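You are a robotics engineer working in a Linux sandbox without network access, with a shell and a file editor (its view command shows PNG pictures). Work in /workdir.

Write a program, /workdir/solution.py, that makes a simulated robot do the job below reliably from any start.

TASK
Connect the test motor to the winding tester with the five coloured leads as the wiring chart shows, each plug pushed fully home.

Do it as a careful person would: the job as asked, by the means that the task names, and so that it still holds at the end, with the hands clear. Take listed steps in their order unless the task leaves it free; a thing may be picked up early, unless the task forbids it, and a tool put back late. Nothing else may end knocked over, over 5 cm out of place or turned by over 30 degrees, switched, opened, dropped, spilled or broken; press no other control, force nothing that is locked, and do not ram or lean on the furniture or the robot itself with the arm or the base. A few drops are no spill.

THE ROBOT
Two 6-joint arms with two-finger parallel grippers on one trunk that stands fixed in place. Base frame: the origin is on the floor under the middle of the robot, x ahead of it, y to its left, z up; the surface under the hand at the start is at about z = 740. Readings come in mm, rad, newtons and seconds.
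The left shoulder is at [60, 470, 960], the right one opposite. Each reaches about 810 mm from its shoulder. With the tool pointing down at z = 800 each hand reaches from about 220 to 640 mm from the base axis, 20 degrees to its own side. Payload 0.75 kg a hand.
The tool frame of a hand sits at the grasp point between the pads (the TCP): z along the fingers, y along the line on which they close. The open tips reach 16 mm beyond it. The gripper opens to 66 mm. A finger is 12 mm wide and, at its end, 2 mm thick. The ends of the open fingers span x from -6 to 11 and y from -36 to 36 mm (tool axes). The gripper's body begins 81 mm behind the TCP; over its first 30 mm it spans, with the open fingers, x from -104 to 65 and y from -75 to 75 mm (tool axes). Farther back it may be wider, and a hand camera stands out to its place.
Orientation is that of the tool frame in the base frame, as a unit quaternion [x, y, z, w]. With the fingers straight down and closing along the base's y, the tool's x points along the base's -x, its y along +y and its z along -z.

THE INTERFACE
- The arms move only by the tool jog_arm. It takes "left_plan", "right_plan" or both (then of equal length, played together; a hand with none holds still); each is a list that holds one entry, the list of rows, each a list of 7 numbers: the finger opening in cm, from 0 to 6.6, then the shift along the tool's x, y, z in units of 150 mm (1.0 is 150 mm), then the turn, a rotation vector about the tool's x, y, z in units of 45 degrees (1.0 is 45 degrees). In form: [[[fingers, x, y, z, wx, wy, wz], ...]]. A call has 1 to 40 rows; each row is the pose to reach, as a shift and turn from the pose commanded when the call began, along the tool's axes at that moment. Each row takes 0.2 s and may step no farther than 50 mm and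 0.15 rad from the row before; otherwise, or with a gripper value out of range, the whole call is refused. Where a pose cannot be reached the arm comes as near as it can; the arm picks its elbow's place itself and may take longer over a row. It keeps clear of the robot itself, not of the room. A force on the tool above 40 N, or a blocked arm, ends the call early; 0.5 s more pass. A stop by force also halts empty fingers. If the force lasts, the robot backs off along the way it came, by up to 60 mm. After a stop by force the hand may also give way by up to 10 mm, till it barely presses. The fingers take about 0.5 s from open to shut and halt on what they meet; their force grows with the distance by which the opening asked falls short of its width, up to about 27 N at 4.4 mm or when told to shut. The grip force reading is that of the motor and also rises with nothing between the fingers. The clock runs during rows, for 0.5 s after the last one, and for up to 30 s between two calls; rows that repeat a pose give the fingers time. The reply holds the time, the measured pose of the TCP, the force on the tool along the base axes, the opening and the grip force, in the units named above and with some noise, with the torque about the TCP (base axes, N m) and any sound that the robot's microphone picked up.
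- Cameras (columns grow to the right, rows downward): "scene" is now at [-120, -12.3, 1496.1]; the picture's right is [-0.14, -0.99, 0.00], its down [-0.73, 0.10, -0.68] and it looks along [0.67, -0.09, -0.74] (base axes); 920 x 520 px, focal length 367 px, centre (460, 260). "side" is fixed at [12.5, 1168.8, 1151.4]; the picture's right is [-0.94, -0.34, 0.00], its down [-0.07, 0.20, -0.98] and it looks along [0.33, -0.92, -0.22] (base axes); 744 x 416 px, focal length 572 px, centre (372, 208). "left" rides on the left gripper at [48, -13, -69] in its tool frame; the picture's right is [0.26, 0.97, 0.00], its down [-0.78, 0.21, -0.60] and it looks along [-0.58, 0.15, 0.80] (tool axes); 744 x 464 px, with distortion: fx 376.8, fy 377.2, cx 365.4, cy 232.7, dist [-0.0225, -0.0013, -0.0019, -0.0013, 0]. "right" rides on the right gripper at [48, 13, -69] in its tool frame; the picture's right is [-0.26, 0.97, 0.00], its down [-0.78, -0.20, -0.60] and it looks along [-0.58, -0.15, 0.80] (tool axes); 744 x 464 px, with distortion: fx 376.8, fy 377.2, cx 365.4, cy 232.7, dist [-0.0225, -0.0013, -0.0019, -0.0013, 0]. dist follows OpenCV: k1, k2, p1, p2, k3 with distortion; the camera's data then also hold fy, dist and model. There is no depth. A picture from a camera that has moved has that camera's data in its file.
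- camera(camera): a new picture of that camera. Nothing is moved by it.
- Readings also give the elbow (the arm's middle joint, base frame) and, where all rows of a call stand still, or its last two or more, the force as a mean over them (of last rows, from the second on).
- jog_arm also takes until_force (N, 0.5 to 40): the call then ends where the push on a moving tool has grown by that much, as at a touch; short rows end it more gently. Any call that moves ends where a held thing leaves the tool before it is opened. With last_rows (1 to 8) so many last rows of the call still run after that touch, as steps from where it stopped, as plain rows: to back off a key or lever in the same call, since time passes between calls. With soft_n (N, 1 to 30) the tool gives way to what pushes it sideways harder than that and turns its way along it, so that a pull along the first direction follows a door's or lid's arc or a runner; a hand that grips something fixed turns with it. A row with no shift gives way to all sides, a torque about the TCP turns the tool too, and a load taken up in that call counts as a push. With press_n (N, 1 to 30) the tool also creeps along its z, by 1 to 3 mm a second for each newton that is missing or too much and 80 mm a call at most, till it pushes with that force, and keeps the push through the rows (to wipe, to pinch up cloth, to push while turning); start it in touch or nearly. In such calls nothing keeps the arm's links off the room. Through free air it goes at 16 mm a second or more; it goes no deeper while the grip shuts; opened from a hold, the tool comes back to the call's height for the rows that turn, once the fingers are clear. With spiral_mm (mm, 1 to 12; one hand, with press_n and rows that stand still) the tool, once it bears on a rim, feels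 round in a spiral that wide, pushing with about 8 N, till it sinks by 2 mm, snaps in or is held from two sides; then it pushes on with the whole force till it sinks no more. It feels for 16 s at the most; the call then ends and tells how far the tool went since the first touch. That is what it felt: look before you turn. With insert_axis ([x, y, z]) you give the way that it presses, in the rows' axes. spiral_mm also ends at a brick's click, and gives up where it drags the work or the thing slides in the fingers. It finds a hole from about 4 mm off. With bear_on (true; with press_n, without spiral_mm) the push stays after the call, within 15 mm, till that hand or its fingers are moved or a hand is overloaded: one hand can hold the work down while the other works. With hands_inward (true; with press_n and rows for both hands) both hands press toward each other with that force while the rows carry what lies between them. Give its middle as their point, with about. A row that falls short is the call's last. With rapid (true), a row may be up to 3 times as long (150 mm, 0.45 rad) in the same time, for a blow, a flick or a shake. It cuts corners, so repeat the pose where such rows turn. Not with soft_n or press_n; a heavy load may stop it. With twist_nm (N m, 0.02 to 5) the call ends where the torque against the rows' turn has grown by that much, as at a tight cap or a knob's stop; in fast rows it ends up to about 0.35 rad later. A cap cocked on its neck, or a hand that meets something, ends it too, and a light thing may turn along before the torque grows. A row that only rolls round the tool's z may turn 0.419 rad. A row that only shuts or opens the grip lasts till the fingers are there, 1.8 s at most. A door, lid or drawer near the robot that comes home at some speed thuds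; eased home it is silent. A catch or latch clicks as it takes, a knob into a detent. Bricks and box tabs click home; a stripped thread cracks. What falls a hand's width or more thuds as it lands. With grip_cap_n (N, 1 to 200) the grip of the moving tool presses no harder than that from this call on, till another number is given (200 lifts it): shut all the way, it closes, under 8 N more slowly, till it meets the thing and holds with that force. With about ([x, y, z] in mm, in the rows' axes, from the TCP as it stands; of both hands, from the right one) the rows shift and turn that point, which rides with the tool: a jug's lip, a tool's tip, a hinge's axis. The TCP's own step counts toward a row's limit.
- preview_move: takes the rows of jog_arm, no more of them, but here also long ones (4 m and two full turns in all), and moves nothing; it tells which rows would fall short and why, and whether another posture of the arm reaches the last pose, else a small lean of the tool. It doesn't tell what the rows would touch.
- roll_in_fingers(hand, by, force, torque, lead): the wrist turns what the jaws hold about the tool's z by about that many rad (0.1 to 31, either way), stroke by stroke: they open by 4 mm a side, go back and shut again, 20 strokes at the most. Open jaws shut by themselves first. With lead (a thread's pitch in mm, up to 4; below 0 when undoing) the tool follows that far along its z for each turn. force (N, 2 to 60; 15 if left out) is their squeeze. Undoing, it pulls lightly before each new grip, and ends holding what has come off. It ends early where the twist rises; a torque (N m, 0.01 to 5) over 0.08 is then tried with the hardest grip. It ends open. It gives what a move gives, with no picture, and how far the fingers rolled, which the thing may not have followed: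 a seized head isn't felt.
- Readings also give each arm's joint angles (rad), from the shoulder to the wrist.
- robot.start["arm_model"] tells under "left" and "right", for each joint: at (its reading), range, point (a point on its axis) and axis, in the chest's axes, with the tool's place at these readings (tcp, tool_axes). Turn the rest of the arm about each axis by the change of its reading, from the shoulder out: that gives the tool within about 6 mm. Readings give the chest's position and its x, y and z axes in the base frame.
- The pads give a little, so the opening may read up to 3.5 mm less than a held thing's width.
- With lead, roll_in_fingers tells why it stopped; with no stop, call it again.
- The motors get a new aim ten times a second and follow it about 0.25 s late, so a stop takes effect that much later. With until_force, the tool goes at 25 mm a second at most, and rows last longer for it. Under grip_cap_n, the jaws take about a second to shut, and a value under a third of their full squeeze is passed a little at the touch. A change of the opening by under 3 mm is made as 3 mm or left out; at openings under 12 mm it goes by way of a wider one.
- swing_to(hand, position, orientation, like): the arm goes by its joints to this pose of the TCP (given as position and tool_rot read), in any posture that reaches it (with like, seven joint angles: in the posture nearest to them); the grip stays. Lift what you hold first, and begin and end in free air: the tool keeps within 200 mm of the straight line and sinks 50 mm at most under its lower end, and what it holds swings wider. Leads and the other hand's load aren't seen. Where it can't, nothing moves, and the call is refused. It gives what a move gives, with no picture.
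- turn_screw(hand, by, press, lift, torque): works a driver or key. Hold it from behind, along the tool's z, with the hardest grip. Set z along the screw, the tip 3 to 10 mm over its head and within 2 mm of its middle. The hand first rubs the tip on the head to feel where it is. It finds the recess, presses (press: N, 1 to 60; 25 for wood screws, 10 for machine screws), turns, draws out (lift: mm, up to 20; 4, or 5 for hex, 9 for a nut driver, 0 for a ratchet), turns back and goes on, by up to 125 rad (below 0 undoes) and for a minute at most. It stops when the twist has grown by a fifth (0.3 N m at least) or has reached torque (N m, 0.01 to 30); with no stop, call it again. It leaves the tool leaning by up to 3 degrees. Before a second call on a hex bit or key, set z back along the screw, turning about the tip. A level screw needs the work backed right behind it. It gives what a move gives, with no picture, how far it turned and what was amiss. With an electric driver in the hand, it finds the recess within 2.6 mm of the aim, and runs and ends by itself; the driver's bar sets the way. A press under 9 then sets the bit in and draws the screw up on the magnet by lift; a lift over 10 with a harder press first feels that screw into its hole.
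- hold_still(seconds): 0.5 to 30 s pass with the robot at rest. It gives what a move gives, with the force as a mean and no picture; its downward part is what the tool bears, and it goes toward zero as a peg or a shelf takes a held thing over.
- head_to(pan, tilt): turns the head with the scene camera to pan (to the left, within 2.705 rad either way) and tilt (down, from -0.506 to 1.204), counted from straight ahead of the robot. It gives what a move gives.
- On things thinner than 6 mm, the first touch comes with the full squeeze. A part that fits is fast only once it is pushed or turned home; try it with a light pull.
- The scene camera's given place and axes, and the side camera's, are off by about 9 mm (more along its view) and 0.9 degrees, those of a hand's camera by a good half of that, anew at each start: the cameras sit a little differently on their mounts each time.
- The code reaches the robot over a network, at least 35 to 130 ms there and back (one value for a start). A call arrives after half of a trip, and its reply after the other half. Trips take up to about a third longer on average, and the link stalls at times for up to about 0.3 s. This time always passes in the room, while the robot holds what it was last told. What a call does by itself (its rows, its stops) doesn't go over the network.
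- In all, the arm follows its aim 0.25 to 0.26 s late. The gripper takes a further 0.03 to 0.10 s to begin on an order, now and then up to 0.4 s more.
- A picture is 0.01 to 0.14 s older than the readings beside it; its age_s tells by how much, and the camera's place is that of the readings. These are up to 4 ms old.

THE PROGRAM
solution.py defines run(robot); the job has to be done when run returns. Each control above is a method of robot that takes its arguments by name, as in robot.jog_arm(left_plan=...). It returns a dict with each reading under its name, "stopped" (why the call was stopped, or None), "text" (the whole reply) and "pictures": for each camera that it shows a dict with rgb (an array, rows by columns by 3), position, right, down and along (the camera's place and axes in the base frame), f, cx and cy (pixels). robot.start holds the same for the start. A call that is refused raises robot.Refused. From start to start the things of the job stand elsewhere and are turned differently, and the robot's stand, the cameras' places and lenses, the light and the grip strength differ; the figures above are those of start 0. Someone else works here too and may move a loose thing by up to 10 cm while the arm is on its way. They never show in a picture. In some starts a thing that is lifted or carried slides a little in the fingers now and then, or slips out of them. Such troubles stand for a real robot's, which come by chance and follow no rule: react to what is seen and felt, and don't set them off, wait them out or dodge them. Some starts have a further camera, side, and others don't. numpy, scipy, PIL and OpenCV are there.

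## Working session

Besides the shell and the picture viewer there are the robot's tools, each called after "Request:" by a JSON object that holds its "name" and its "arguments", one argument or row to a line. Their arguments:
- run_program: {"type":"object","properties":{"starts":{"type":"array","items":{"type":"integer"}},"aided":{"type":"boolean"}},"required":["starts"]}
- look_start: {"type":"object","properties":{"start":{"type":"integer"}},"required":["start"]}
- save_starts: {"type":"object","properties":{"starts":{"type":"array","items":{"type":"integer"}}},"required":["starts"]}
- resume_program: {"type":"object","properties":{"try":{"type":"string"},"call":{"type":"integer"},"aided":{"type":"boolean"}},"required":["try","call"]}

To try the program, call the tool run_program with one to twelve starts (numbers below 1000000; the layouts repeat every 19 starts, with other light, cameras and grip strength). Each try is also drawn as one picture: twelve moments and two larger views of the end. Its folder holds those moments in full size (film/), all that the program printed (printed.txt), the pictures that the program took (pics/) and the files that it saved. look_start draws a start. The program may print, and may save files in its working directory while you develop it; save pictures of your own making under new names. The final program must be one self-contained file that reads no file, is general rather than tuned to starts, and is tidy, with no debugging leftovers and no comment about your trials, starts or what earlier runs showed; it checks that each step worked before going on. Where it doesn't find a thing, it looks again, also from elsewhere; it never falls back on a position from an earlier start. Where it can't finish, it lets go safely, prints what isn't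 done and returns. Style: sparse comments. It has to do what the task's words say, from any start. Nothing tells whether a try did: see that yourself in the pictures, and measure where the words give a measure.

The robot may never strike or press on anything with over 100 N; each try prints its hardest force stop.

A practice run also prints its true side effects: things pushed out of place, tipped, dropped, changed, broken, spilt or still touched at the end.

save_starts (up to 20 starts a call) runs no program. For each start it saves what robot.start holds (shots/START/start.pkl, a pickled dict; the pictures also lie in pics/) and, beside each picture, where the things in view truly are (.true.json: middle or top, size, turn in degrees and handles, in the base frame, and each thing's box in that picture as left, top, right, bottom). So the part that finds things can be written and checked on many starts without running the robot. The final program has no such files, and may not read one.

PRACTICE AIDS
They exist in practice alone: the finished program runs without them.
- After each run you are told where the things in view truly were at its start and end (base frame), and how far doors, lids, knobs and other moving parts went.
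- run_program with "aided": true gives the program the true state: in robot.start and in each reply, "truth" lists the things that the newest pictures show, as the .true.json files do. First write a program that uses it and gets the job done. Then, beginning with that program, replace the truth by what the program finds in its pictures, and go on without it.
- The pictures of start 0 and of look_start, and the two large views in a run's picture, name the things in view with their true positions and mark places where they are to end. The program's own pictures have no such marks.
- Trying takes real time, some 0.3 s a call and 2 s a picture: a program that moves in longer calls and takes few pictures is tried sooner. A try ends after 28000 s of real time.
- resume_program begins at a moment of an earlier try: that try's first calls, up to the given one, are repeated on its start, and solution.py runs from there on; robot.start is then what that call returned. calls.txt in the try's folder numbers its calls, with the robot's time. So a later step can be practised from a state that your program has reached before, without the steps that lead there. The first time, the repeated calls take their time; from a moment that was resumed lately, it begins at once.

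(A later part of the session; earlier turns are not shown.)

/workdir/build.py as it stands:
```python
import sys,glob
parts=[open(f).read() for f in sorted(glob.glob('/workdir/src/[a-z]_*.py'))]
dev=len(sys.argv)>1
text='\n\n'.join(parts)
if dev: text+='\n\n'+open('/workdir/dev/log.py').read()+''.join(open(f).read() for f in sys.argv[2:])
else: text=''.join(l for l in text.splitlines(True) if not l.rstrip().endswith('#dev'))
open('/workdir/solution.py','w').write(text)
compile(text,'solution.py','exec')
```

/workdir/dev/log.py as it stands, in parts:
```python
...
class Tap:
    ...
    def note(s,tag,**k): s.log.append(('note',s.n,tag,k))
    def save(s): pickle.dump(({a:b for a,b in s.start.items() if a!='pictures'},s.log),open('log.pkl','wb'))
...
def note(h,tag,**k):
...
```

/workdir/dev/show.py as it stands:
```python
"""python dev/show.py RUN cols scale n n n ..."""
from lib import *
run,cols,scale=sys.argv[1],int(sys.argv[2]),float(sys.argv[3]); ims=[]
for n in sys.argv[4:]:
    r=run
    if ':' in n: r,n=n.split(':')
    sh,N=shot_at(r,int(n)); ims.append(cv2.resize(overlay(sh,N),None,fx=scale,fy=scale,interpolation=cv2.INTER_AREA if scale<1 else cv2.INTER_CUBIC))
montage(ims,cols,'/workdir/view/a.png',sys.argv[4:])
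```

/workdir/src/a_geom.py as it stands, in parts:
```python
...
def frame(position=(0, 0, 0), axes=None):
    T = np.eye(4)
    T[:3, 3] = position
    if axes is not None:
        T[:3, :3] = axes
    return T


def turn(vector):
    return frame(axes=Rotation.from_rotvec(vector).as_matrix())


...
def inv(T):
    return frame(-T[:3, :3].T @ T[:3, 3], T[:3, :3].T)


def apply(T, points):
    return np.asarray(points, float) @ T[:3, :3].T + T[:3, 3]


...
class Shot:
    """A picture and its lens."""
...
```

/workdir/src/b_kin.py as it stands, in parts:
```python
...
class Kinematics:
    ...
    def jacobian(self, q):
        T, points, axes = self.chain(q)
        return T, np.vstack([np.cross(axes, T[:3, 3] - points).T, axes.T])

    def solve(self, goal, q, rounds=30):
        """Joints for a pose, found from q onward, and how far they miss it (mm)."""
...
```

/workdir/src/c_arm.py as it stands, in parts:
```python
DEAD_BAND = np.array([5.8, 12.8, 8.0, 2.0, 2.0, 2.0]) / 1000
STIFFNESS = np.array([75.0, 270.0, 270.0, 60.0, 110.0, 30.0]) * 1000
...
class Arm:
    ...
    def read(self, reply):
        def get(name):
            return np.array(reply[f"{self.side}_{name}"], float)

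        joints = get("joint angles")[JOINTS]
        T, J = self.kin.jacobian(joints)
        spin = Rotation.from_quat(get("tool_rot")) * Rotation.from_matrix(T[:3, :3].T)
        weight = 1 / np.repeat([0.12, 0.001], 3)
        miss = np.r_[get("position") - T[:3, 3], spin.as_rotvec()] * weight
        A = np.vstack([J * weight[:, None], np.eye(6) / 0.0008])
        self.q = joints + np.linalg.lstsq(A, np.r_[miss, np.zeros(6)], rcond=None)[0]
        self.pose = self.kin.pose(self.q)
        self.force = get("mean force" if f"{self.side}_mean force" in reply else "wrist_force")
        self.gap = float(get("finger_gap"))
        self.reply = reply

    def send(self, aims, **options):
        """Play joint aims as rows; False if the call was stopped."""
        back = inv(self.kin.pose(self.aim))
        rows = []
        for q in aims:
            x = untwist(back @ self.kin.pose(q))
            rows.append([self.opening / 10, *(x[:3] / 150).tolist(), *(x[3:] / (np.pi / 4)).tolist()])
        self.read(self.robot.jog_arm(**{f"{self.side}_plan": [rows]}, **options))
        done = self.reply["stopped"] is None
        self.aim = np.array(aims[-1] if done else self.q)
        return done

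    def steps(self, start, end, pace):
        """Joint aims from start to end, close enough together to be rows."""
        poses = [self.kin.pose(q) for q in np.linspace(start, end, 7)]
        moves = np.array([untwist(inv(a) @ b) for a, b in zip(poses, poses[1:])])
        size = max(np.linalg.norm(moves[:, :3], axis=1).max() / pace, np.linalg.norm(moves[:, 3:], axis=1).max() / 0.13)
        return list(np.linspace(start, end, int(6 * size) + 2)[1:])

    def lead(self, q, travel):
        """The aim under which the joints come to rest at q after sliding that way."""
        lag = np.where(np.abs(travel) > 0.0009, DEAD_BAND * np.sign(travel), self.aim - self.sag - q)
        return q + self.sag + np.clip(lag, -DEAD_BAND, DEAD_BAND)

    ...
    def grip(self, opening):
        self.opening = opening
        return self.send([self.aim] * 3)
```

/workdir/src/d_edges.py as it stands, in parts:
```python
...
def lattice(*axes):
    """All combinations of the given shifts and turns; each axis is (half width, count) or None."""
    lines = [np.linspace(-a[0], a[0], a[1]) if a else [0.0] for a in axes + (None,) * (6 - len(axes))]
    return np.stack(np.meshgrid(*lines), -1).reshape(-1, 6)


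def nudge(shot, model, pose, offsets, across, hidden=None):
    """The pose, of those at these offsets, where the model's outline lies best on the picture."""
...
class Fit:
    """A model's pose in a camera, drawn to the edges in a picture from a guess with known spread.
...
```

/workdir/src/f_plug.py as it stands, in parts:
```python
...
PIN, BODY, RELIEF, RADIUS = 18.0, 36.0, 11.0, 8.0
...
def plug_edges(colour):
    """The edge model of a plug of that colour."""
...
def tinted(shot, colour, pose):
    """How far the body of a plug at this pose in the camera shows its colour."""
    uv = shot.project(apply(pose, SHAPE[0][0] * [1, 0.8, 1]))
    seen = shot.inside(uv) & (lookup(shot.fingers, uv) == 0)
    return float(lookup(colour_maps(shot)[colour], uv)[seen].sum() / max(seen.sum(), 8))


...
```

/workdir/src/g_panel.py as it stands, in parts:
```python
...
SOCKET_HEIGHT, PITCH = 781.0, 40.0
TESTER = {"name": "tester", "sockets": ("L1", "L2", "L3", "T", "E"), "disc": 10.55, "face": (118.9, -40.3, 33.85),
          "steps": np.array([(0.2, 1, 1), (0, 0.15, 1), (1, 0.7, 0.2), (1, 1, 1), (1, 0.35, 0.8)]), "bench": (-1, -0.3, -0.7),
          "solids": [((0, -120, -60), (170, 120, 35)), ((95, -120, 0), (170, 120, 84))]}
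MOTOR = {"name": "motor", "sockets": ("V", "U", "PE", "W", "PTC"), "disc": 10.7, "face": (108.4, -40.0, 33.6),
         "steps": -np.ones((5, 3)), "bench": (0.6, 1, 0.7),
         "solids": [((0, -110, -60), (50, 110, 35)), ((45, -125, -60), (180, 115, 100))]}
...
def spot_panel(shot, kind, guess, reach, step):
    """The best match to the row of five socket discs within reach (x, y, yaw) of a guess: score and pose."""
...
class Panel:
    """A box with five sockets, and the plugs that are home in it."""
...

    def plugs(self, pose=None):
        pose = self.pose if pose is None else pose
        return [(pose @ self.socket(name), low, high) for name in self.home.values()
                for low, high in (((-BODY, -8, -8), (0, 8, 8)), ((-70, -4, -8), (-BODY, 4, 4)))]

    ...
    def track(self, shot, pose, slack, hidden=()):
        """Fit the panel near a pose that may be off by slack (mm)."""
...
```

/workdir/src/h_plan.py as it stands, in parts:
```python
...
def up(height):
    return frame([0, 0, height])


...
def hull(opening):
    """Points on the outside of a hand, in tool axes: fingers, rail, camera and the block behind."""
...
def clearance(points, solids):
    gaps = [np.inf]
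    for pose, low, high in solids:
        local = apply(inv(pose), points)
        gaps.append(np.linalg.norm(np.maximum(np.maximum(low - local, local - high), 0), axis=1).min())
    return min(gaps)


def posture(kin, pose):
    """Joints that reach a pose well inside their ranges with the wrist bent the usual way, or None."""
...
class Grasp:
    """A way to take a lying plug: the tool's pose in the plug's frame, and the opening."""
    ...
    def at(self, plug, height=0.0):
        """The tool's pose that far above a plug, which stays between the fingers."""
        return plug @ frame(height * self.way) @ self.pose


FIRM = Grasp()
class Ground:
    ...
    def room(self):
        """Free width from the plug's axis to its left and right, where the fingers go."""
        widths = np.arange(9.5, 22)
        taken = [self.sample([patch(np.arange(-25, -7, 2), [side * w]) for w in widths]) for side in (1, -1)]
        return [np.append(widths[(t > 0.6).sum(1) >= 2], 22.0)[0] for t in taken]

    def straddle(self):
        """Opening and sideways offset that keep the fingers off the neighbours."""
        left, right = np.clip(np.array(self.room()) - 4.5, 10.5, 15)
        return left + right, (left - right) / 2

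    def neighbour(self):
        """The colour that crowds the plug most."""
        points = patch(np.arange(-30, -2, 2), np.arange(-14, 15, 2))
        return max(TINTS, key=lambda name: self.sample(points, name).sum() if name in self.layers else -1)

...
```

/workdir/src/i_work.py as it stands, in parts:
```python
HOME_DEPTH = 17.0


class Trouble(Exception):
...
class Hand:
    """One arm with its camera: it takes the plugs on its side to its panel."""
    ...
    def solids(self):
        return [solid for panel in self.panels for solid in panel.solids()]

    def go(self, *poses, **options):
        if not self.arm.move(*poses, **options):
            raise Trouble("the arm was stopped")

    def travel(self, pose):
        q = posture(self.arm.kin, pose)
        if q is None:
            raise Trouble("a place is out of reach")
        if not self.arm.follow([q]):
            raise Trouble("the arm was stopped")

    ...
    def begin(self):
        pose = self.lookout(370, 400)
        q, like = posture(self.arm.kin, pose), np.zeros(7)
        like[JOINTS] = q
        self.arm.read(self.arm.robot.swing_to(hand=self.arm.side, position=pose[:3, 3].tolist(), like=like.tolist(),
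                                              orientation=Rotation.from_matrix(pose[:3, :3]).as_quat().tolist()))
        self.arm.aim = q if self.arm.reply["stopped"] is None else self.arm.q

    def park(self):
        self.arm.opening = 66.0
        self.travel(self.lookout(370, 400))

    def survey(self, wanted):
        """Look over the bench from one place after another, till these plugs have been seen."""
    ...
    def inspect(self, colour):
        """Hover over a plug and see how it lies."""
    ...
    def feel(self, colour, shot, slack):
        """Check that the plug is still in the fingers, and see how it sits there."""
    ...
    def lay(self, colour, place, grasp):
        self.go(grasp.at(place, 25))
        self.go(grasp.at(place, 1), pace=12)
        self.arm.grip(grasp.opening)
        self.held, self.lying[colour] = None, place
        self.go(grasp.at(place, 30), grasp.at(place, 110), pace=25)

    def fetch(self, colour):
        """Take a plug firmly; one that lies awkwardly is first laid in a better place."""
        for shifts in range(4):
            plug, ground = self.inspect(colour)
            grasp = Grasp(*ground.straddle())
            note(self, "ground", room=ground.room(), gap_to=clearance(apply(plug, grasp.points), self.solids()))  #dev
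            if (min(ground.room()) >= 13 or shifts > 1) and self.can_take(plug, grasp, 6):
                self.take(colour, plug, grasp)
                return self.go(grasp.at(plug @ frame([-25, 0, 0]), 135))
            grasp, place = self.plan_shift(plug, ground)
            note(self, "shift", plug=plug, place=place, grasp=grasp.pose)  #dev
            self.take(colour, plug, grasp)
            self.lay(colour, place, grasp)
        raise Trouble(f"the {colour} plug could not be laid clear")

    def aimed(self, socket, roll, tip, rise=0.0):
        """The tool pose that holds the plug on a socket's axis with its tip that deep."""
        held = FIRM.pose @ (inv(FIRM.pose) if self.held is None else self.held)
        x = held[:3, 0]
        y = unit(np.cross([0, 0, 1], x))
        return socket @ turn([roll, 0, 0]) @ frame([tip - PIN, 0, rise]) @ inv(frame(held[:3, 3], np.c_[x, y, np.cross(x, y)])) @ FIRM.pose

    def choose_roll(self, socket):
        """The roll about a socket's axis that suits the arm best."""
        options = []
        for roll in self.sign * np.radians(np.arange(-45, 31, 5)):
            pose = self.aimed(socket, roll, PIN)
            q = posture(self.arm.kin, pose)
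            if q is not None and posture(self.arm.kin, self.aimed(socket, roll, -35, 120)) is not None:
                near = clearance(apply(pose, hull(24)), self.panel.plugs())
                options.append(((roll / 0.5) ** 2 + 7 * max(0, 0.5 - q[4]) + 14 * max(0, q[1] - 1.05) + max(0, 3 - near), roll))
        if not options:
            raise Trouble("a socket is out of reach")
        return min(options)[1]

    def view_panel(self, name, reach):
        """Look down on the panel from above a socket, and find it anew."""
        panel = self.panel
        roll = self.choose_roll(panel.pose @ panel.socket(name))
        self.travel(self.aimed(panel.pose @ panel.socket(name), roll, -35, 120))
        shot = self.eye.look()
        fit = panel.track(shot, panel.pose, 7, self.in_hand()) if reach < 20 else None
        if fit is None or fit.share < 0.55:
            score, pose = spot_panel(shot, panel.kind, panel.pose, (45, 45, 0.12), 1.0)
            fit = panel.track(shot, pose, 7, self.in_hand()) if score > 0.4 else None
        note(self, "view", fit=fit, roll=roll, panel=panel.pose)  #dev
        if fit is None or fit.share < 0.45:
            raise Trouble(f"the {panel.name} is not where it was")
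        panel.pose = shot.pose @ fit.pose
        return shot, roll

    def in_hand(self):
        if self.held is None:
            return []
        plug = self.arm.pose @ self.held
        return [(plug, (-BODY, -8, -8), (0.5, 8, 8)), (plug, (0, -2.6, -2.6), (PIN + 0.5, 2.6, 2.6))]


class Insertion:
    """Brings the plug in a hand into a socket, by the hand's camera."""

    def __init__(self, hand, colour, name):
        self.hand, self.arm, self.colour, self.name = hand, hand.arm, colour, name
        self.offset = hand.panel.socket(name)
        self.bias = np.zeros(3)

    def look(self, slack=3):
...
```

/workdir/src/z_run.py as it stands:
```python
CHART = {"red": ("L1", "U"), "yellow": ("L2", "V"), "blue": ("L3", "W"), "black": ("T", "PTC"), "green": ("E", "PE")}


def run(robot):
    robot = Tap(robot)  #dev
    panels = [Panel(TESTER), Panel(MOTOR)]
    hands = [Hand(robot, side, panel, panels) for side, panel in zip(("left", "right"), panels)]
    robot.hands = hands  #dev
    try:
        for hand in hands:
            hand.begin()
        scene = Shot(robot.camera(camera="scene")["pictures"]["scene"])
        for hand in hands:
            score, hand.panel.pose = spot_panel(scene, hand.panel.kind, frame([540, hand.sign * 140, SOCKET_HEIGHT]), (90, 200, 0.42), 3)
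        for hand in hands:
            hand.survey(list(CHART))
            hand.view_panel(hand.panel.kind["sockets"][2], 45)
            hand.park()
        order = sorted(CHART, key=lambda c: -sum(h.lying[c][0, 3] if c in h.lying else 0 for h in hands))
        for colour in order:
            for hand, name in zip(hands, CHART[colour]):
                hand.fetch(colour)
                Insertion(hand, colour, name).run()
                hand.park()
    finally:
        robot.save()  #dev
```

```bash
cd /workdir && python - <<'EOF'
import re
s=open('src/c_arm.py').read()
s=s.replace('''        self.force = get("mean force" if f"{self.side}_mean force" in reply else "wrist_force")
''','''        self.force = get("mean force" if f"{self.side}_mean force" in reply else "wrist_force")
        self.strain = -J.T @ np.r_[self.force, 1000 * get("wrist_torque")] / STIFFNESS
''')
s=s.replace('''self.aim = np.array(aims[-1] if done else self.q)''','''self.aim = np.array(aims[-1] if done else self.q + self.sag + self.strain * [1, 1, 1, 0, 0, 0])''')
open('src/c_arm.py','w').write(s)

s=open('src/i_work.py').read()
head,ins=s.split('class Insertion:')
head=head.replace('HOME_DEPTH = 17.0\n','')
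head=head.lstrip('\n')
head=head.replace('''    def fetch(self, colour):
        """Take a plug firmly; one that lies awkwardly is first laid in a better place."""
        for shifts in range(4):
            plug, ground = self.inspect(colour)
            grasp = Grasp(*ground.straddle())
            note(self, "ground", room=ground.room(), gap_to=clearance(apply(plug, grasp.points), self.solids()))  #dev
''','''    def rise(self):
        self.go(up(max(0, 880 - self.arm.pose[2, 3])) @ self.arm.pose, pace=25)

    def put_back(self, colour):
        """Lay whatever the fingers hold where it came from, and lift the hand."""
        if self.arm.opening == 0 and self.arm.gap > 1.5:
            plug, grasp = self.taken_from
            if np.linalg.norm(self.arm.pose[:3, 3] - grasp.at(plug, 25)[:3, 3]) > 40:
                self.rise()
                self.travel(grasp.at(plug, 120))
            self.lay(colour, plug, grasp)
        self.held = None
        self.arm.grip(max(self.arm.opening, 24))
        self.rise()

    def fetch(self, colour, patient):
        """Take a plug firmly; one that lies awkwardly is first laid in a better place."""
        for shifts in range(4):
            plug, ground = self.inspect(colour)
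            grasp = Grasp(*ground.straddle())
            note(self, "ground", room=ground.room(), gap_to=clearance(apply(plug, grasp.points), self.solids()))  #dev
            if patient and min(ground.room()) < 13 and ground.neighbour() not in self.panel.home:
                raise Trouble(f"the {ground.neighbour()} lead is in the way of the {colour} plug")
''')
head=head.replace('''    def choose_roll(self, socket):
        """The roll about a socket's axis that suits the arm best."""
        options = []
        for roll in self.sign * np.radians(np.arange(-45, 31, 5)):
            pose = self.aimed(socket, roll, PIN)
            q = posture(self.arm.kin, pose)
            if q is not None and posture(self.arm.kin, self.aimed(socket, roll, -35, 120)) is not None:
                near = clearance(apply(pose, hull(24)), self.panel.plugs())
                options.append(((roll / 0.5) ** 2 + 7 * max(0, 0.5 - q[4]) + 14 * max(0, q[1] - 1.05) + max(0, 3 - near), roll))
        if not options:
            raise Trouble("a socket is out of reach")
        return min(options)[1]
''','''    def choose_roll(self, name):
        """The roll about a socket's axis that suits the arm best."""
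        socket, options = self.panel.pose @ self.panel.socket(name), []
        for roll in self.sign * np.radians(np.arange(-45, 31, 5)):
            pose = self.aimed(socket, roll, PIN)
            q = posture(self.arm.kin, pose)
            if q is not None and posture(self.arm.kin, self.aimed(socket, roll, -35, 120)) is not None:
                near = clearance(apply(pose, hull(24)), self.panel.plugs(names=set(self.panel.home.values()) - {name}))
                options.append(((roll / 0.5) ** 2 + 7 * max(0, 0.5 - q[4]) + 14 * max(0, q[1] - 1.05) + max(0, 3 - near), roll))
        if not options:
            raise Trouble(f"socket {name} is out of reach")
        return min(options)[1]

    def needs_free(self, name):
        """The sockets whose plugs would be in the fingers' way at this one."""
        points = apply(self.aimed(self.panel.pose @ self.panel.socket(name), self.choose_roll(name), PIN), hull(24))
        return {other for other in self.panel.kind["sockets"] if other != name and clearance(points, self.panel.plugs(names=[other])) < 3}
''')
head=head.replace("roll = self.choose_roll(panel.pose @ panel.socket(name))","roll = self.choose_roll(name)")
head=head.replace('''    def in_hand(self):''','''    def seating(self, shot, colour, name):
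        """How far a plug stands out of its socket (mm), or None where it is not there."""
        model, guess = plug_edges(colour), inv(shot.pose) @ self.panel.pose @ self.panel.socket(name)
        start = nudge(shot, model, guess @ frame([-8, 0, 0]), lattice((9, 37), (1, 3), None, (0.26, 2)), 1.5, shot.fingers)
        fit = Fit(shot, model, start, [2, 1, 0.7, 0.3, 0.02, 0.02], (3, 2.5), shot.fingers)
        out = -(inv(guess) @ fit.pose)[0, 3]
        note(self, "check", colour=colour, fit=fit, out=out, tint=tinted(shot, colour, fit.pose))  #dev
        return out if fit.share > 0.3 and tinted(shot, colour, fit.pose) > 0.4 else None

    def in_hand(self):''')
open('src/i_work.py','w').write(head.rstrip('\n')+'\n')
open('src/j_insert.py','w').write('''HOME_DEPTH = 16.5
MAX_LAG = 77.0


class Insertion:
    """Brings the plug in a hand into a socket, by the hand's camera."""

    def __init__(self, hand, colour, name):
        self.hand, self.arm, self.colour, self.name = hand, hand.arm, colour, name
        self.offset = hand.panel.socket(name)
        self.bias, self.tip = np.zeros(3), np.array([-35.0, 0, 120])
        self.snapped = False

    def look(self, slack=3):
        hand = self.hand
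        shot = hand.eye.look()
        hand.feel(self.colour, shot, 1)
        fit = hand.panel.track(shot, self.panel, slack, hand.in_hand())
        if fit.share > 0.35:
            self.panel = shot.pose @ fit.pose
        self.tip = apply(inv(self.panel @ self.offset) @ self.arm.pose @ hand.held, [PIN, 0, 0])
        note(hand, "aim", fit=fit, tip=self.tip, panel=self.panel, name=self.name)  #dev
        return fit.share > 0.35

    def goal(self, tip, rise=0.0):
        return self.hand.aimed(self.panel @ self.offset @ frame(self.bias), self.roll, tip, rise)

    def check_grip(self):
        plug = FIRM.pose @ self.hand.held
        if not -6 < plug[0, 3] < 7 or abs(plug[2, 0]) > 0.2 or apply(plug, [-16, 0, 0])[2] < -3.5:
            raise Trouble(f"the {self.colour} plug has slid in the fingers")

    def approach(self):
        shot, self.roll = self.hand.view_panel(self.name, 0)
        self.panel = self.hand.panel.pose
        self.hand.feel(self.colour, shot, 3)
        for tip, rise in ((-20, 45), (-11, 0)):
            self.check_grip()
            self.hand.go(self.goal(tip, rise))
            if not self.look(6):
                raise Trouble(f"socket {self.name} cannot be seen")

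    def align(self):
        """Creep up to the socket till the tip is on its axis."""
        for k in range(12):
            self.check_grip()
            self.hand.go(self.goal(-6 if not -9 < self.tip[0] < -1.5 else min(self.tip[0] + 3.5, -2)), pace=10)
            self.look()
            if self.tip[0] > -4 and np.linalg.norm((self.tip - self.bias)[1:]) < 0.7 + 0.08 * k:
                return

    def wound(self, tip, force, rock):
        """The joint aim for that depth and tilt, wound up to push along the axis with that force."""
        arm, axis = self.arm, self.panel[:3, 0]
        pin = self.panel @ self.offset @ turn([self.roll, 0, 0]) @ frame([8, 0, 0])
        q = arm.kin.solve(pin @ turn(np.radians([*rock, 0])) @ inv(pin) @ self.goal(tip), arm.q)[0]
        pose, J = arm.kin.jacobian(q)
        way = np.linalg.lstsq(J, np.r_[axis, 0, 0, 0], rcond=None)[0] * (1 if force >= 0 else -1)
        rest = q + arm.sag + DEAD_BAND * np.tanh(8 * way / np.abs(way).max())
        strain = J.T @ np.r_[axis, np.cross(pose[:3, :3] @ self.hand.held[:3, 3], axis)] / STIFFNESS
        while force > 0 and np.linalg.norm(arm.kin.pose(rest + force * strain)[:3, 3] - arm.pose[:3, 3]) > MAX_LAG:
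            force -= 0.2
        return rest + force * strain

    def press(self, tip, force, rock=0.0):
        """Push, rocking the plug by that many degrees so that it does not bind."""
        arm = self.arm
        corners = [arm.aim] + [self.wound(tip, force, (a * rock, b * rock)) for a, b in (ROCKING if rock else [(0, 0)])]
        done = arm.send([q for a, b in zip(corners, corners[1:]) for q in arm.steps(a, b, 14) + [b]])
        self.snapped |= "snap" in (arm.reply.get("heard") or "")
        note(self.hand, "press", force=float(force), lag=np.linalg.norm(arm.kin.pose(arm.aim)[:3, 3] - arm.pose[:3, 3]))  #dev
        self.look()
        return done

    def enter(self):
        """Push gently; True once the pin is in the hole."""
        force, depth = 0.0, self.tip[0]
        while depth < 3 and force < 5 and self.press(depth + 1.8, force):
            force += 1.5 * (self.tip[0] < depth + 0.6)
            depth = max(depth, self.tip[0])
        return depth >= 3

    def drive(self):
        """Push harder and harder; True once the plug is home."""
        force, seated = 3.0, 0
        for k in range(14):
            depth = self.tip[0]
            done = self.press(depth + (4 if depth < 9 else 2), force, 0 if self.snapped else min(1.5 + 0.2 * k, 3))
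            seated = seated + 1 if self.tip[0] > HOME_DEPTH - self.snapped else 0
            if seated > 1 or seated and self.snapped and (self.tip[0] > HOME_DEPTH + 0.8 or not done):
                return True
            force = min(force + (2 if self.tip[0] < depth + 3 or force < 7 else 0), 22)
        return False

    def relax(self, unloaded):
        self.panel = unloaded
        self.hand.go(self.goal(self.tip[0]), pace=15)

    def withdraw(self):
        for force in (0, -3, -6, -9, -12):
            if self.tip[0] > 1:
                self.press(self.tip[0] - 4, force - 0.1, 1.5)
        self.hand.go(self.goal(-9), pace=8)

    def release(self):
        hand = self.hand
        self.arm.grip(24.0)
        clear = [self.goal(PIN - 3, 25), self.goal(-5, 60)]
        hand.held, hand.panel.home[self.colour] = None, self.name
        hand.lying.pop(self.colour, None)
        hand.go(*clear, pace=15)

    def run(self):
        self.approach()
        for lift in (0, 0, 1.2, -1.2, 2.2, -2.2):
            self.bias = apply(turn([self.roll, 0, 0]), [0, 0, lift])
            self.align()
            unloaded = self.panel
            home = self.enter() and self.drive()
            self.relax(unloaded)
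            if home:
                return self.release()
            self.withdraw()
            self.look(6)
        raise Trouble(f"the {self.colour} plug did not go into {self.name}")
'''.replace('MAX_LAG = 77.0\n','MAX_LAG = 77.0\nROCKING = [(0, 0), (0, 1), (0, -1), (0, 1), (0, -1), (0, 0)]\n'))
open('src/z_run.py','w').write('''CHART = {"red": ("L1", "U"), "yellow": ("L2", "V"), "blue": ("L3", "W"), "black": ("T", "PTC"), "green": ("E", "PE")}
ATTEMPTS = 5


class Job:
    """One end of one lead."""

    def __init__(self, hand, colour, name):
        self.hand, self.colour, self.name = hand, colour, name
        self.failures, self.needs_free = 0, set()

    def done(self):
        return self.colour in self.hand.panel.home

    def attempt(self, patient):
        hand = self.hand
        hand.fetch(self.colour, patient)
        Insertion(hand, self.colour, self.name).run()
        hand.arm.opening = 66.0
        shot, _ = hand.view_panel(self.name, 0)
        hand.seating(shot, self.colour, self.name)


def find_panels(robot, hands):
    scene = Shot(robot.camera(camera="scene")["pictures"]["scene"])
    for hand in hands:
        score, hand.panel.pose = spot_panel(scene, hand.panel.kind, frame([540, hand.sign * 140, SOCKET_HEIGHT]), (90, 200, 0.42), 3)


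def next_job(jobs):
    left = [job for job in jobs if not job.done() and job.failures < ATTEMPTS]
    return min(left, key=lambda job: job.failures + 2.5 * any(job.name in other.needs_free for other in left), default=None)


def run(robot):
    robot = Tap(robot)  #dev
    panels = [Panel(TESTER), Panel(MOTOR)]
    hands = [Hand(robot, side, panel, panels) for side, panel in zip(("left", "right"), panels)]
    robot.hands = hands  #dev
    for hand in hands:
        hand.begin()
    find_panels(robot, hands)
    for hand in hands:
        hand.survey(list(CHART))
        hand.view_panel(hand.panel.kind["sockets"][2], 45)
        hand.park()
    order = sorted(CHART, key=lambda c: -sum(h.lying[c][0, 3] if c in h.lying else 0 for h in hands))
    jobs = [Job(hand, colour, name) for colour in order for hand, name in zip(hands, CHART[colour])]
    for job in jobs:
        job.needs_free = job.hand.needs_free(job.name)
    jobs = pick(jobs)  #dev
    while job := next_job(jobs):
        note(job.hand, "job", colour=job.colour, name=job.name, needs=job.needs_free)  #dev
        try:
            job.attempt(job.failures == 0)
        except Trouble as trouble:
            print(f"{job.name}: {trouble}")
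            note(job.hand, "trouble", why=str(trouble))  #dev
            job.failures += 1
            job.hand.put_back(job.colour)
        job.hand.park()
    for hand in hands:
        shot, _ = hand.view_panel(hand.panel.kind["sockets"][2], 0)
        for colour, name in hand.panel.home.items():
            hand.seating(shot, colour, name)
        hand.park()
''')
s=open('src/g_panel.py').read()
s=s.replace('''    def plugs(self, pose=None):
        pose = self.pose if pose is None else pose
        return [(pose @ self.socket(name), low, high) for name in self.home.values()
''','''    def plugs(self, pose=None, names=None):
        pose = self.pose if pose is None else pose
        return [(pose @ self.socket(name), low, high) for name in (self.home.values() if names is None else names)
''')
open('src/g_panel.py','w').write(s)
s=open('dev/log.py').read()
s+='''def pick(jobs): return jobs
TAPS=[]
_init=Tap.__init__
def _i(s,r): _init(s,r); TAPS.append(s)
Tap.__init__=_i
_run=run
def run(robot):
    try: _run(robot)
    finally: TAPS[-1].save()
'''
open('dev/log.py','w').write(s)
EOF
cat > dev/x1.py <<'EOF'
def pick(jobs):
    far=[j for j in jobs if j.name in('E','V')]
    for j in far: j.failures=3
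    return far
EOF
python build.py dev dev/x1.py
```

```text
(no output)
```

Request:
{"name": "run_program", "arguments": {
  "starts": [16,13]
}}

```text
start 16: the program crashed; ended at 162 s after 134 calls; force stops 0; side effects: none; picture: runs/021_start16/film.png
truly, at the start (base frame, mm): red test lead middle [459.0, -29.0, 743.0]; red plug middle [471.0, 291.0, 747.0], turned -1.0 degrees; red plug middle [456.0, -350.0, 747.0], turned 2.0 degrees; yellow test lead middle [279.0, -80.0, 743.0]; yellow plug middle [278.0, 240.0, 747.0], turned 0.0 degrees; yellow plug middle [280.0, -401.0, 747.0], turned 0.0 degrees; blue test lead middle [484.0, -112.0, 743.0]; blue plug middle [446.0, 206.0, 747.0], turned 6.0 degrees; blue plug middle [525.0, -430.0, 747.0], turned 7.0 degrees; black test lead middle [491.0, -123.0, 745.0]; black plug middle [490.0, 181.0, 747.0], turned 22.0 degrees; black plug middle [480.0, -431.0, 747.0], turned 13.0 degrees; green test lead middle [340.0, -105.0, 743.0]; green plug middle [320.0, 215.0, 747.0], turned 4.0 degrees; green plug middle [360.0, -424.0, 747.0], turned 4.0 degrees; winding tester middle [621.0, 10.0, 802.0], turned -84.0 degrees
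truly, at the end (base frame, mm): red test lead middle [459.0, -29.0, 743.0]; red plug middle [471.0, 291.0, 747.0], turned -1.0 degrees; red plug middle [456.0, -350.0, 747.0], turned 2.0 degrees; yellow test lead middle [231.0, -97.0, 729.0]; yellow plug middle [252.0, 208.0, 747.0], turned -15.0 degrees; yellow plug middle [282.0, -405.0, 747.0], turned 10.0 degrees; blue test lead middle [484.0, -112.0, 743.0]; blue plug middle [446.0, 206.0, 747.0], turned 6.0 degrees; blue plug middle [525.0, -430.0, 747.0], turned 7.0 degrees; black test lead middle [491.0, -123.0, 745.0]; black plug middle [490.0, 181.0, 747.0], turned 22.0 degrees; black plug middle [480.0, -431.0, 747.0], turned 13.0 degrees; green test lead middle [346.0, -161.0, 749.0]; green plug middle [529.0, -78.0, 782.0], turned -85.0 degrees; green plug middle [361.0, -426.0, 747.0], turned 6.0 degrees; test motor middle [634.0, -255.0, 810.0], turned -90.0 degrees
V: the motor is not where it was
V: the motor is not where it was
Traceback (most recent call last):
  File "solution.py", line 1187, in run
    try: _run(robot)
         ~~~~^^^^^^^
  File "solution.py", line 1141, in run
    shot, _ = hand.view_panel(hand.panel.kind["sockets"][2], 0)
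              ~~~~~~~~~~~~~~~^^^^^^^^^^^^^^^^^^^^^^^^^^^^^^^^^^
  File "solution.py", line 931, in view_panel
    raise Trouble(f"the {panel.name} is not where it was")
<run_path>.Trouble: the motor is not where it was

start 13: the program ran to its end; ended at 201 s after 199 calls; force stops 0; side effects: none; picture: runs/021_start13/film.png
truly, at the start (base frame, mm): red test lead middle [381.0, 83.0, 744.0]; red plug middle [372.0, 403.0, 747.0], turned 0.0 degrees; red plug middle [392.0, -237.0, 747.0], turned 2.0 degrees; yellow test lead middle [269.0, 78.0, 743.0]; yellow plug middle [272.0, 399.0, 747.0], turned -1.0 degrees; yellow plug middle [266.0, -242.0, 747.0], turned -1.0 degrees; blue test lead middle [369.0, 203.0, 743.0]; blue plug middle [421.0, 518.0, 747.0], turned -11.0 degrees; blue plug middle [311.0, -112.0, 747.0], turned -11.0 degrees; black test lead middle [485.0, 113.0, 743.0]; black plug middle [477.0, 433.0, 747.0], turned 1.0 degrees; black plug middle [493.0, -208.0, 747.0], turned 1.0 degrees; green test lead middle [347.0, 167.0, 743.0]; green plug middle [326.0, 483.0, 747.0], turned 5.0 degrees; green plug middle [364.0, -149.0, 747.0], turned 0.0 degrees; test motor middle [635.0, -61.0, 810.0], turned -95.0 degrees
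truly, at the end (base frame, mm): red test lead middle [381.0, 83.0, 743.0]; red plug middle [372.0, 403.0, 747.0], turned 0.0 degrees; red plug middle [392.0, -237.0, 747.0], turned 2.0 degrees; yellow test lead middle [301.0, 136.0, 749.0]; yellow plug middle [274.0, 396.0, 747.0], turned -12.0 degrees; yellow plug middle [538.0, 27.0, 782.0], turned 86.0 degrees; blue test lead middle [369.0, 203.0, 743.0]; blue plug middle [421.0, 518.0, 747.0], turned -11.0 degrees; blue plug middle [311.0, -112.0, 747.0], turned -11.0 degrees; black test lead middle [485.0, 113.0, 743.0]; black plug middle [477.0, 433.0, 747.0], turned 1.0 degrees; black plug middle [493.0, -208.0, 747.0], turned 1.0 degrees; green test lead middle [380.0, 110.0, 750.0]; green plug middle [550.0, 146.0, 782.0], turned -85.0 degrees; green plug middle [365.0, -145.0, 747.0], turned -2.0 degrees; varnish pot middle [390.0, -575.0, 767.0], turned -90.0 degrees
```

```bash
cd /workdir; cat runs/021_start16/notes.txt | grep -v " feel \| survey" | cut -c1-150 | head -120
```

```text
9 l view 0.90/271 roll -0.09 panel [532.  18. 781.] 4
16 r view 0.55/160 roll -0.09 panel [ 529. -229.  781.] -2
17 l job green E {'T'}
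19 l sight green score 0.98 plug [310. 211. 747.] 96 0.84/124
19 l ground [22. 22.] gap_to 118.36
22 l sight green score 0.97 plug [309. 222. 743.] 96 0.81/119
24 l sight green score 0.86 plug [312. 225. 744.] 97 0.85/125
26 l down [-1.1 -0.1  1.6] F [-0.  2.  2.]
27 l down [-2.1 -0.5  0.8] F [ 2. -3.  8.]
33 l view 0.94/119 roll -0.52 panel [528.   4. 777.] 8
35 l aim 0.98/54 [-23.6  20.8  39.5] E
37 l aim 1.00/15 [-11.8   0.1  -2.5] E
39 l aim 0.91/41 [-2.6  2.3 -0.6] E
41 l aim 0.89/39 [-1.6  0.6 -1.3] E
43 l aim 0.93/39 [-2.7 -0.5  0.7] E
45 l aim 0.91/32 [-3.8  2.1 -4.9] E
47 l aim 0.92/46 [-0.8  2.7 -2.8] E
49 l aim 0.97/31 [-8.  -1.2  1.8] E
51 l aim 0.93/42 [-3.1 -0.2  5. ] E
53 l aim 0.91/41 [-1.6 -0.7  0.5] E
54 l press force 0.00 lag 16.46 F [-3.  4.  1.]
55 l aim 0.94/46 [ 0.  -1.3  0.9] E
56 l press force 0.00 lag 17.34 F [-4.  5.  1.]
57 l aim 0.89/42 [ 0.3 -1.8  0.3] E
58 l press force 1.50 lag 21.68 F [-3.  1. -0.]
59 l aim 0.91/52 [ 2.6 -0.7 -1. ] E
60 l press force 1.50 lag 22.21 F [-5.  5.  2.]
61 l aim 0.89/51 [ 4.  -1.  -1.5] E
62 l press force 3.00 lag 31.37 F [-5. -1.  4.]
63 l aim 0.87/48 [ 6.7 -2.4 -3.3] E
64 l press force 5.00 lag 43.99 F [-10.   4.   5.]
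65 l aim 0.89/49 [ 7.  -3.5 -4.6] E
66 l press force 7.00 lag 54.20 F [-12.   3.   4.]
67 l aim 0.88/49 [ 6.8 -3.8 -4.5] E
68 l press force 9.00 lag 58.70 F [-7. -2.  1.]
69 l aim 0.88/65 [12.5 -1.3 -1.4] E
70 l press force 9.00 lag 60.18 F [-12.   2.   4.]
71 l aim 0.87/69 [14.4 -1.6 -1.5] E
72    !! snap None
72 l press force 11.00 lag 70.03 F [-11.   0.   6.]
73 l aim 0.84/57 [20.4 -1.5 -1.8] E
78 l view 0.89/84 roll -0.52 panel [530.   6. 777.] 8
78 l check green 0.56/68 out -1.61 tint 1.00
79 r job yellow V set()
81 r sight yellow score 1.00 plug [ 297. -412.  747.] -90 0.80/116
81 r ground [22. 22.] gap_to 182.90
84 r sight yellow score 1.00 plug [ 289. -408.  746.] -88 0.87/128
86 r sight yellow score 0.96 plug [ 284. -407.  745.] -88 0.96/141
88 r down [-2.7  0.9  2.2] F [-0. -1.  1.]
89 r down [-3.7  1.1 -0.3] F [1. 3. 6.]
95 r view None roll -0.00 panel [ 543. -164.  784.] 0
95 r trouble the motor is not where it was
104 r job yellow V set()
106 r sight yellow score 1.00 plug [ 283. -406.  745.] -88 0.83/122
106 r ground [22. 22.] gap_to 182.46
109 r sight yellow score 1.00 plug [ 291. -411.  745.] -88 0.88/129
111 r sight yellow score 0.96 plug [ 286. -410.  745.] -87 0.97/142
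113 r down [1.1 0.9 1.6] F [1. 2. 1.]
114 r down [ 1.7  0.4 -0.2] F [-3. -4.  7.]
120 r view None roll -0.00 panel [ 543. -164.  784.] 0
120 r trouble the motor is not where it was
131 l view 0.88/191 roll -0.17 panel [531.   4. 776.] 8
131 l check green 0.58/71 out -1.52 tint 1.00
134 r view 0.40/118 roll -0.00 panel [ 543. -164.  784.] 0
```

View /workdir/runs/021_start16/film.png

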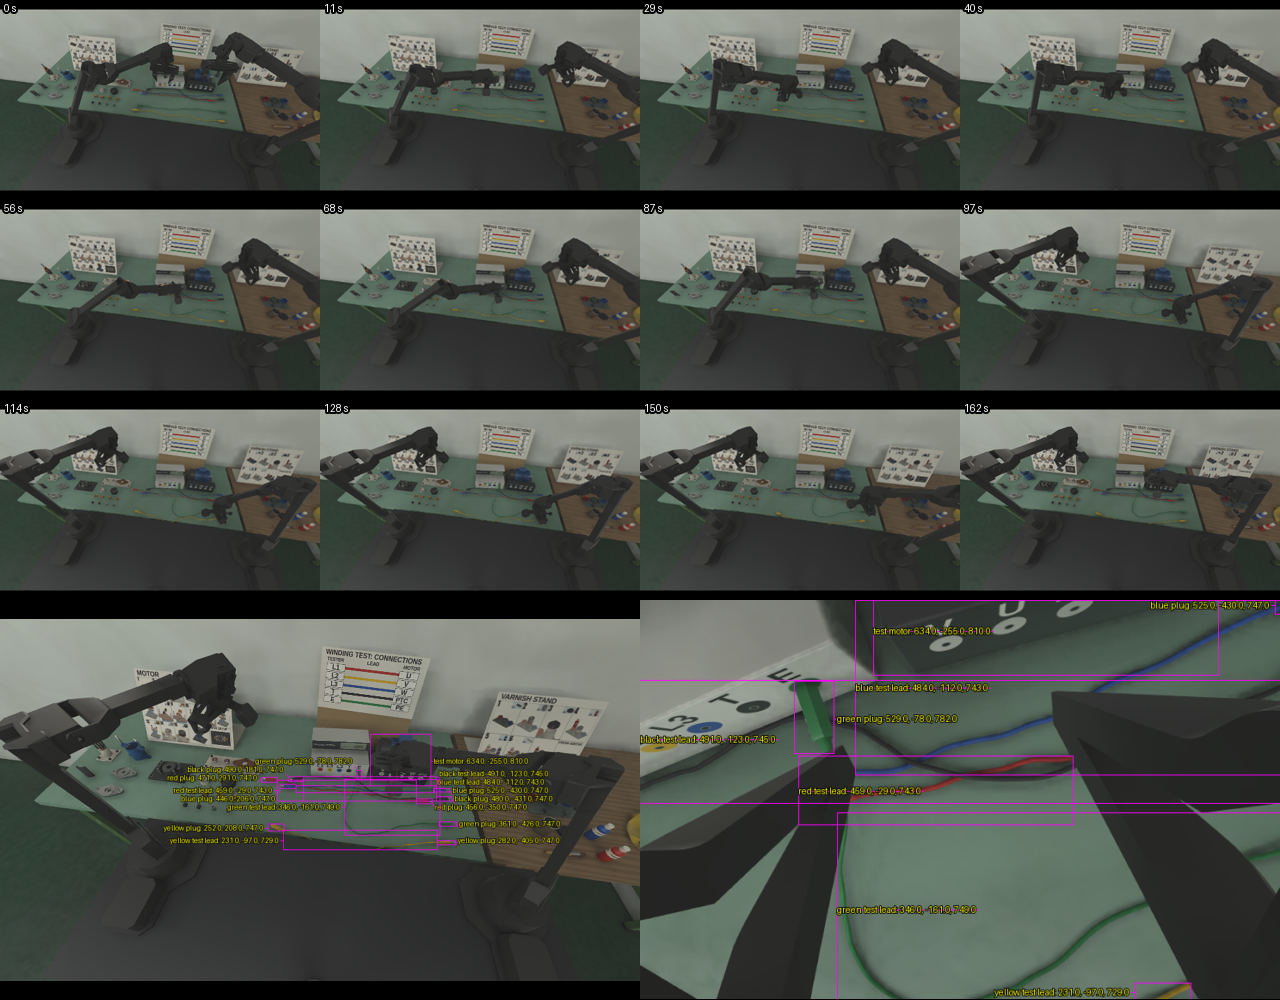

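```bash
cd /workdir/dev && python show.py 021_start16 2 0.8 16 9 37 45 73 78; grep -v " feel \| survey" ../runs/021_start13/notes.txt | cut -c1-150 | grep -v "sight\|ground"
```

```text
9 l view 0.91/259 roll 0.00 panel [565. 228. 781.] 6
16 r view 0.79/235 roll -0.00 panel [553. -55. 781.] -6
17 l job green E set()
26 l down [0.8 0.9 1.5] F [1. 0. 1.]
27 l down [0.6 1.  0.1] F [-4.  1.  7.]
33 l view 1.00/68 roll 0.00 panel [559. 233. 782.] 8
35 l aim 1.00/47 [-17.    6.1  44.3] E
37 l aim 1.00/11 [-11.2   0.6  -0.2] E
39 l aim 1.00/21 [-6.5  2.  -0.5] E
41 l aim 1.00/28 [-3.6  0.7 -0.1] E
42 l press force 0.00 lag 13.16 F [-2.  2.  1.]
43 l aim 1.00/31 [-2.2  0.7 -0.6] E
44 l press force 0.00 lag 12.64 F [-4.  3.  1.]
45 l aim 1.00/37 [-0.1  0.1 -0. ] E
46 l press force 0.00 lag 12.77 F [-2.  4.  1.]
47 l aim 1.00/46 [1.9 0.3 0.1] E
48 l press force 0.00 lag 12.07 F [-4.  3.  2.]
49 l aim 0.98/54 [3.8 0.1 0.7] E
50 l press force 3.00 lag 16.87 F [-2. -1.  3.]
51 l aim 0.92/80 [11.3  0.1  0.4] E
52 l press force 5.00 lag 25.78 F [-8.  1.  6.]
53 l aim 0.93/86 [13.4 -0.  -0.8] E
54 l press force 7.00 lag 32.73 F [-12.   3.   4.]
55 l aim 0.93/88 [14.3 -0.1 -0.9] E
56    !! snap None
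56 l press force 9.00 lag 36.97 F [-11.   0.   4.]
57 l aim 0.92/84 [18.8 -0.1 -0.2] E
62 l view 0.96/127 roll 0.00 panel [555. 234. 786.] 8
62 l check green 0.70/102 out -1.71 tint 0.99
63 r job yellow V {'U'}
72 r down [-0.  -0.2  1.6] F [-1. -2.  0.]
73 r down [ 0.2 -0.5 -0. ] F [-2. -3.  4.]
79 r view 0.87/108 roll 0.44 panel [544. -57. 781.] -7
81 r aim 0.88/58 [-19.5 -24.   42. ] V
83 r aim 0.97/35 [-9.9 -3.7 -1.9] V
85 r aim 0.85/44 [-5.   0.7  1.7] V
87 r aim 0.67/38 [-1.6 -0.2  0.8] V
89 r aim 0.78/43 [-3.1  1.8  0.2] V
91 r aim 0.68/39 [-2.2 -1.  -1.7] V
93 r aim 0.67/38 [-1.6  2.8  2.8] V
95 r aim 0.74/40 [-3.9  0.2 -3.7] V
97 r aim 0.67/38 [-1.7  0.7  2. ] V
99 r aim 0.67/39 [-1.1 -0.  -0.3] V
100 r press force 0.00 lag 15.77 F [-5. -6.  3.]
101 r aim 0.63/37 [ 0.2 -1.1 -0.2] V
102 r press force 0.00 lag 15.63 F [-7. -9.  4.]
103 r aim 0.60/35 [ 0.4 -0.3 -0. ] V
104 r press force 1.50 lag 19.81 F [-10.  -6.   4.]
105 r aim 0.62/36 [ 0.5 -0.2 -0.1] V
106 r press force 3.00 lag 25.65 F [-9. -6.  5.]
107 r aim 0.61/36 [ 0.5 -0.1 -0.2] V
108 r press force 4.50 lag 32.07 F [-10.  -5.   4.]
109 r aim 0.60/36 [ 0.6  0.  -0.3] V
112 r aim 1.00/30 [-9.9 -0.5 -3.6] V
114 r aim 0.96/45 [-6.5  0.   0.2] V
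116 r aim 0.70/40 [-2.3 -2.2  1.6] V
118 r aim 0.63/36 [-1.7  0.5  2.8] V
120 r aim 0.66/39 [-0.6  2.   3.4] V
122 r aim 0.87/33 [-7.6 -1.  -5.3] V
124 r aim 0.78/38 [-5.8 -0.6 -1.7] V
126 r aim 0.64/37 [-0.7  0.8  4.1] V
128 r aim 0.86/36 [-6.8 -0.1 -2.8] V
130 r aim 0.74/40 [-3.4 -1.9 -1.8] V
132 r aim 0.64/37 [-0.7  1.1  5.1] V
134 r aim 0.84/37 [-6.6  0.4 -1. ] V
136 r aim 0.70/39 [-3.3 -1.6 -0.6] V
137 r press force 0.00 lag 16.34 F [-6. -4.  2.]
138 r aim 0.66/38 [-0.6  2.2  6.8] V
139 r press force 0.00 lag 18.24 F [-5. -3.  1.]
140 r aim 0.66/38 [-0.5  2.6  6.1] V
141 r press force 1.50 lag 22.93 F [-9. -6.  2.]
142 r aim 0.65/37 [-0.5  2.9  5.9] V
143 r press force 3.00 lag 29.03 F [-8. -2.  1.]
144 r aim 0.62/36 [-0.5  3.3  5.7] V
145 r press force 4.50 lag 35.82 F [-12.  -5.   2.]
146 r aim 0.65/37 [-0.5  3.3  5.7] V
149 r aim 0.91/30 [-9.7  1.3  2.5] V
151 r aim 0.80/43 [-5.3 -0.   4.2] V
153 r aim 0.62/36 [-0.5 -0.6  3.1] V
155 r aim 0.80/40 [-5.6 -0.5 -1.3] V
157 r aim 0.64/37 [-1.2 -2.9 -0.9] V
159 r aim 0.80/36 [-7.2 -0.2  2.3] V
161 r aim 0.68/39 [-2.4 -0.4  6.2] V
163 r aim 0.63/37 [-0.5 -1.4  1.9] V
165 r aim 0.82/36 [-6.4  0.6 -1.2] V
167 r aim 0.66/37 [-2.3 -1.3  1.2] V
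168 r press force 0.00 lag 16.93 F [-5. -5.  1.]
169 r aim 0.64/38 [-1.4 -1.7  0.3] V
170 r press force 0.00 lag 17.65 F [-3. -3.  1.]
171 r aim 0.64/38 [-0.9 -1.8 -0.1] V
172 r press force 1.50 lag 21.47 F [-4. -3.  1.]
173 r aim 0.62/37 [-0.1 -1.8 -0.2] V
174 r press force 1.50 lag 19.11 F [-4. -4.  1.]
175 r aim 0.66/46 [ 2.4 -1.1  1.4] V
176 r press force 1.50 lag 19.91 F [-5. -5.  1.]
177 r aim 0.68/50 [4.1 0.2 0. ] V
178 r press force 3.00 lag 25.90 F [-3. -1.  2.]
179 r aim 0.75/68 [9.2 0.1 0. ] V
180 r press force 5.00 lag 35.07 F [-5.  0.  3.]
181 r aim 0.75/79 [11.8 -0.1  0.3] V
182 r press force 7.00 lag 45.40 F [-10.  -3.   3.]
183 r aim 0.76/82 [13.  -0.1  0.4] V
184 r press force 9.00 lag 55.51 F [-12.  -2.   4.]
185 r aim 0.76/83 [14.1  0.3  0. ] V
186    !! snap None
186 r press force 11.00 lag 63.54 F [-12.  -1.   3.]
187 r aim 0.67/64 [18.  -0.1  0.6] V
192 r view 0.80/94 roll 0.35 panel [542. -56. 780.] -6
192 r check yellow 0.86/127 out 0.26 tint 1.00
195 l view 0.93/212 roll 0.00 panel [558. 232. 785.] 8
195 l check green 0.53/65 out -1.45 tint 1.00
198 r view 0.83/216 roll -0.00 panel [543. -55. 781.] -6
198 r check yellow 0.85/124 out 0.41 tint 1.00
```

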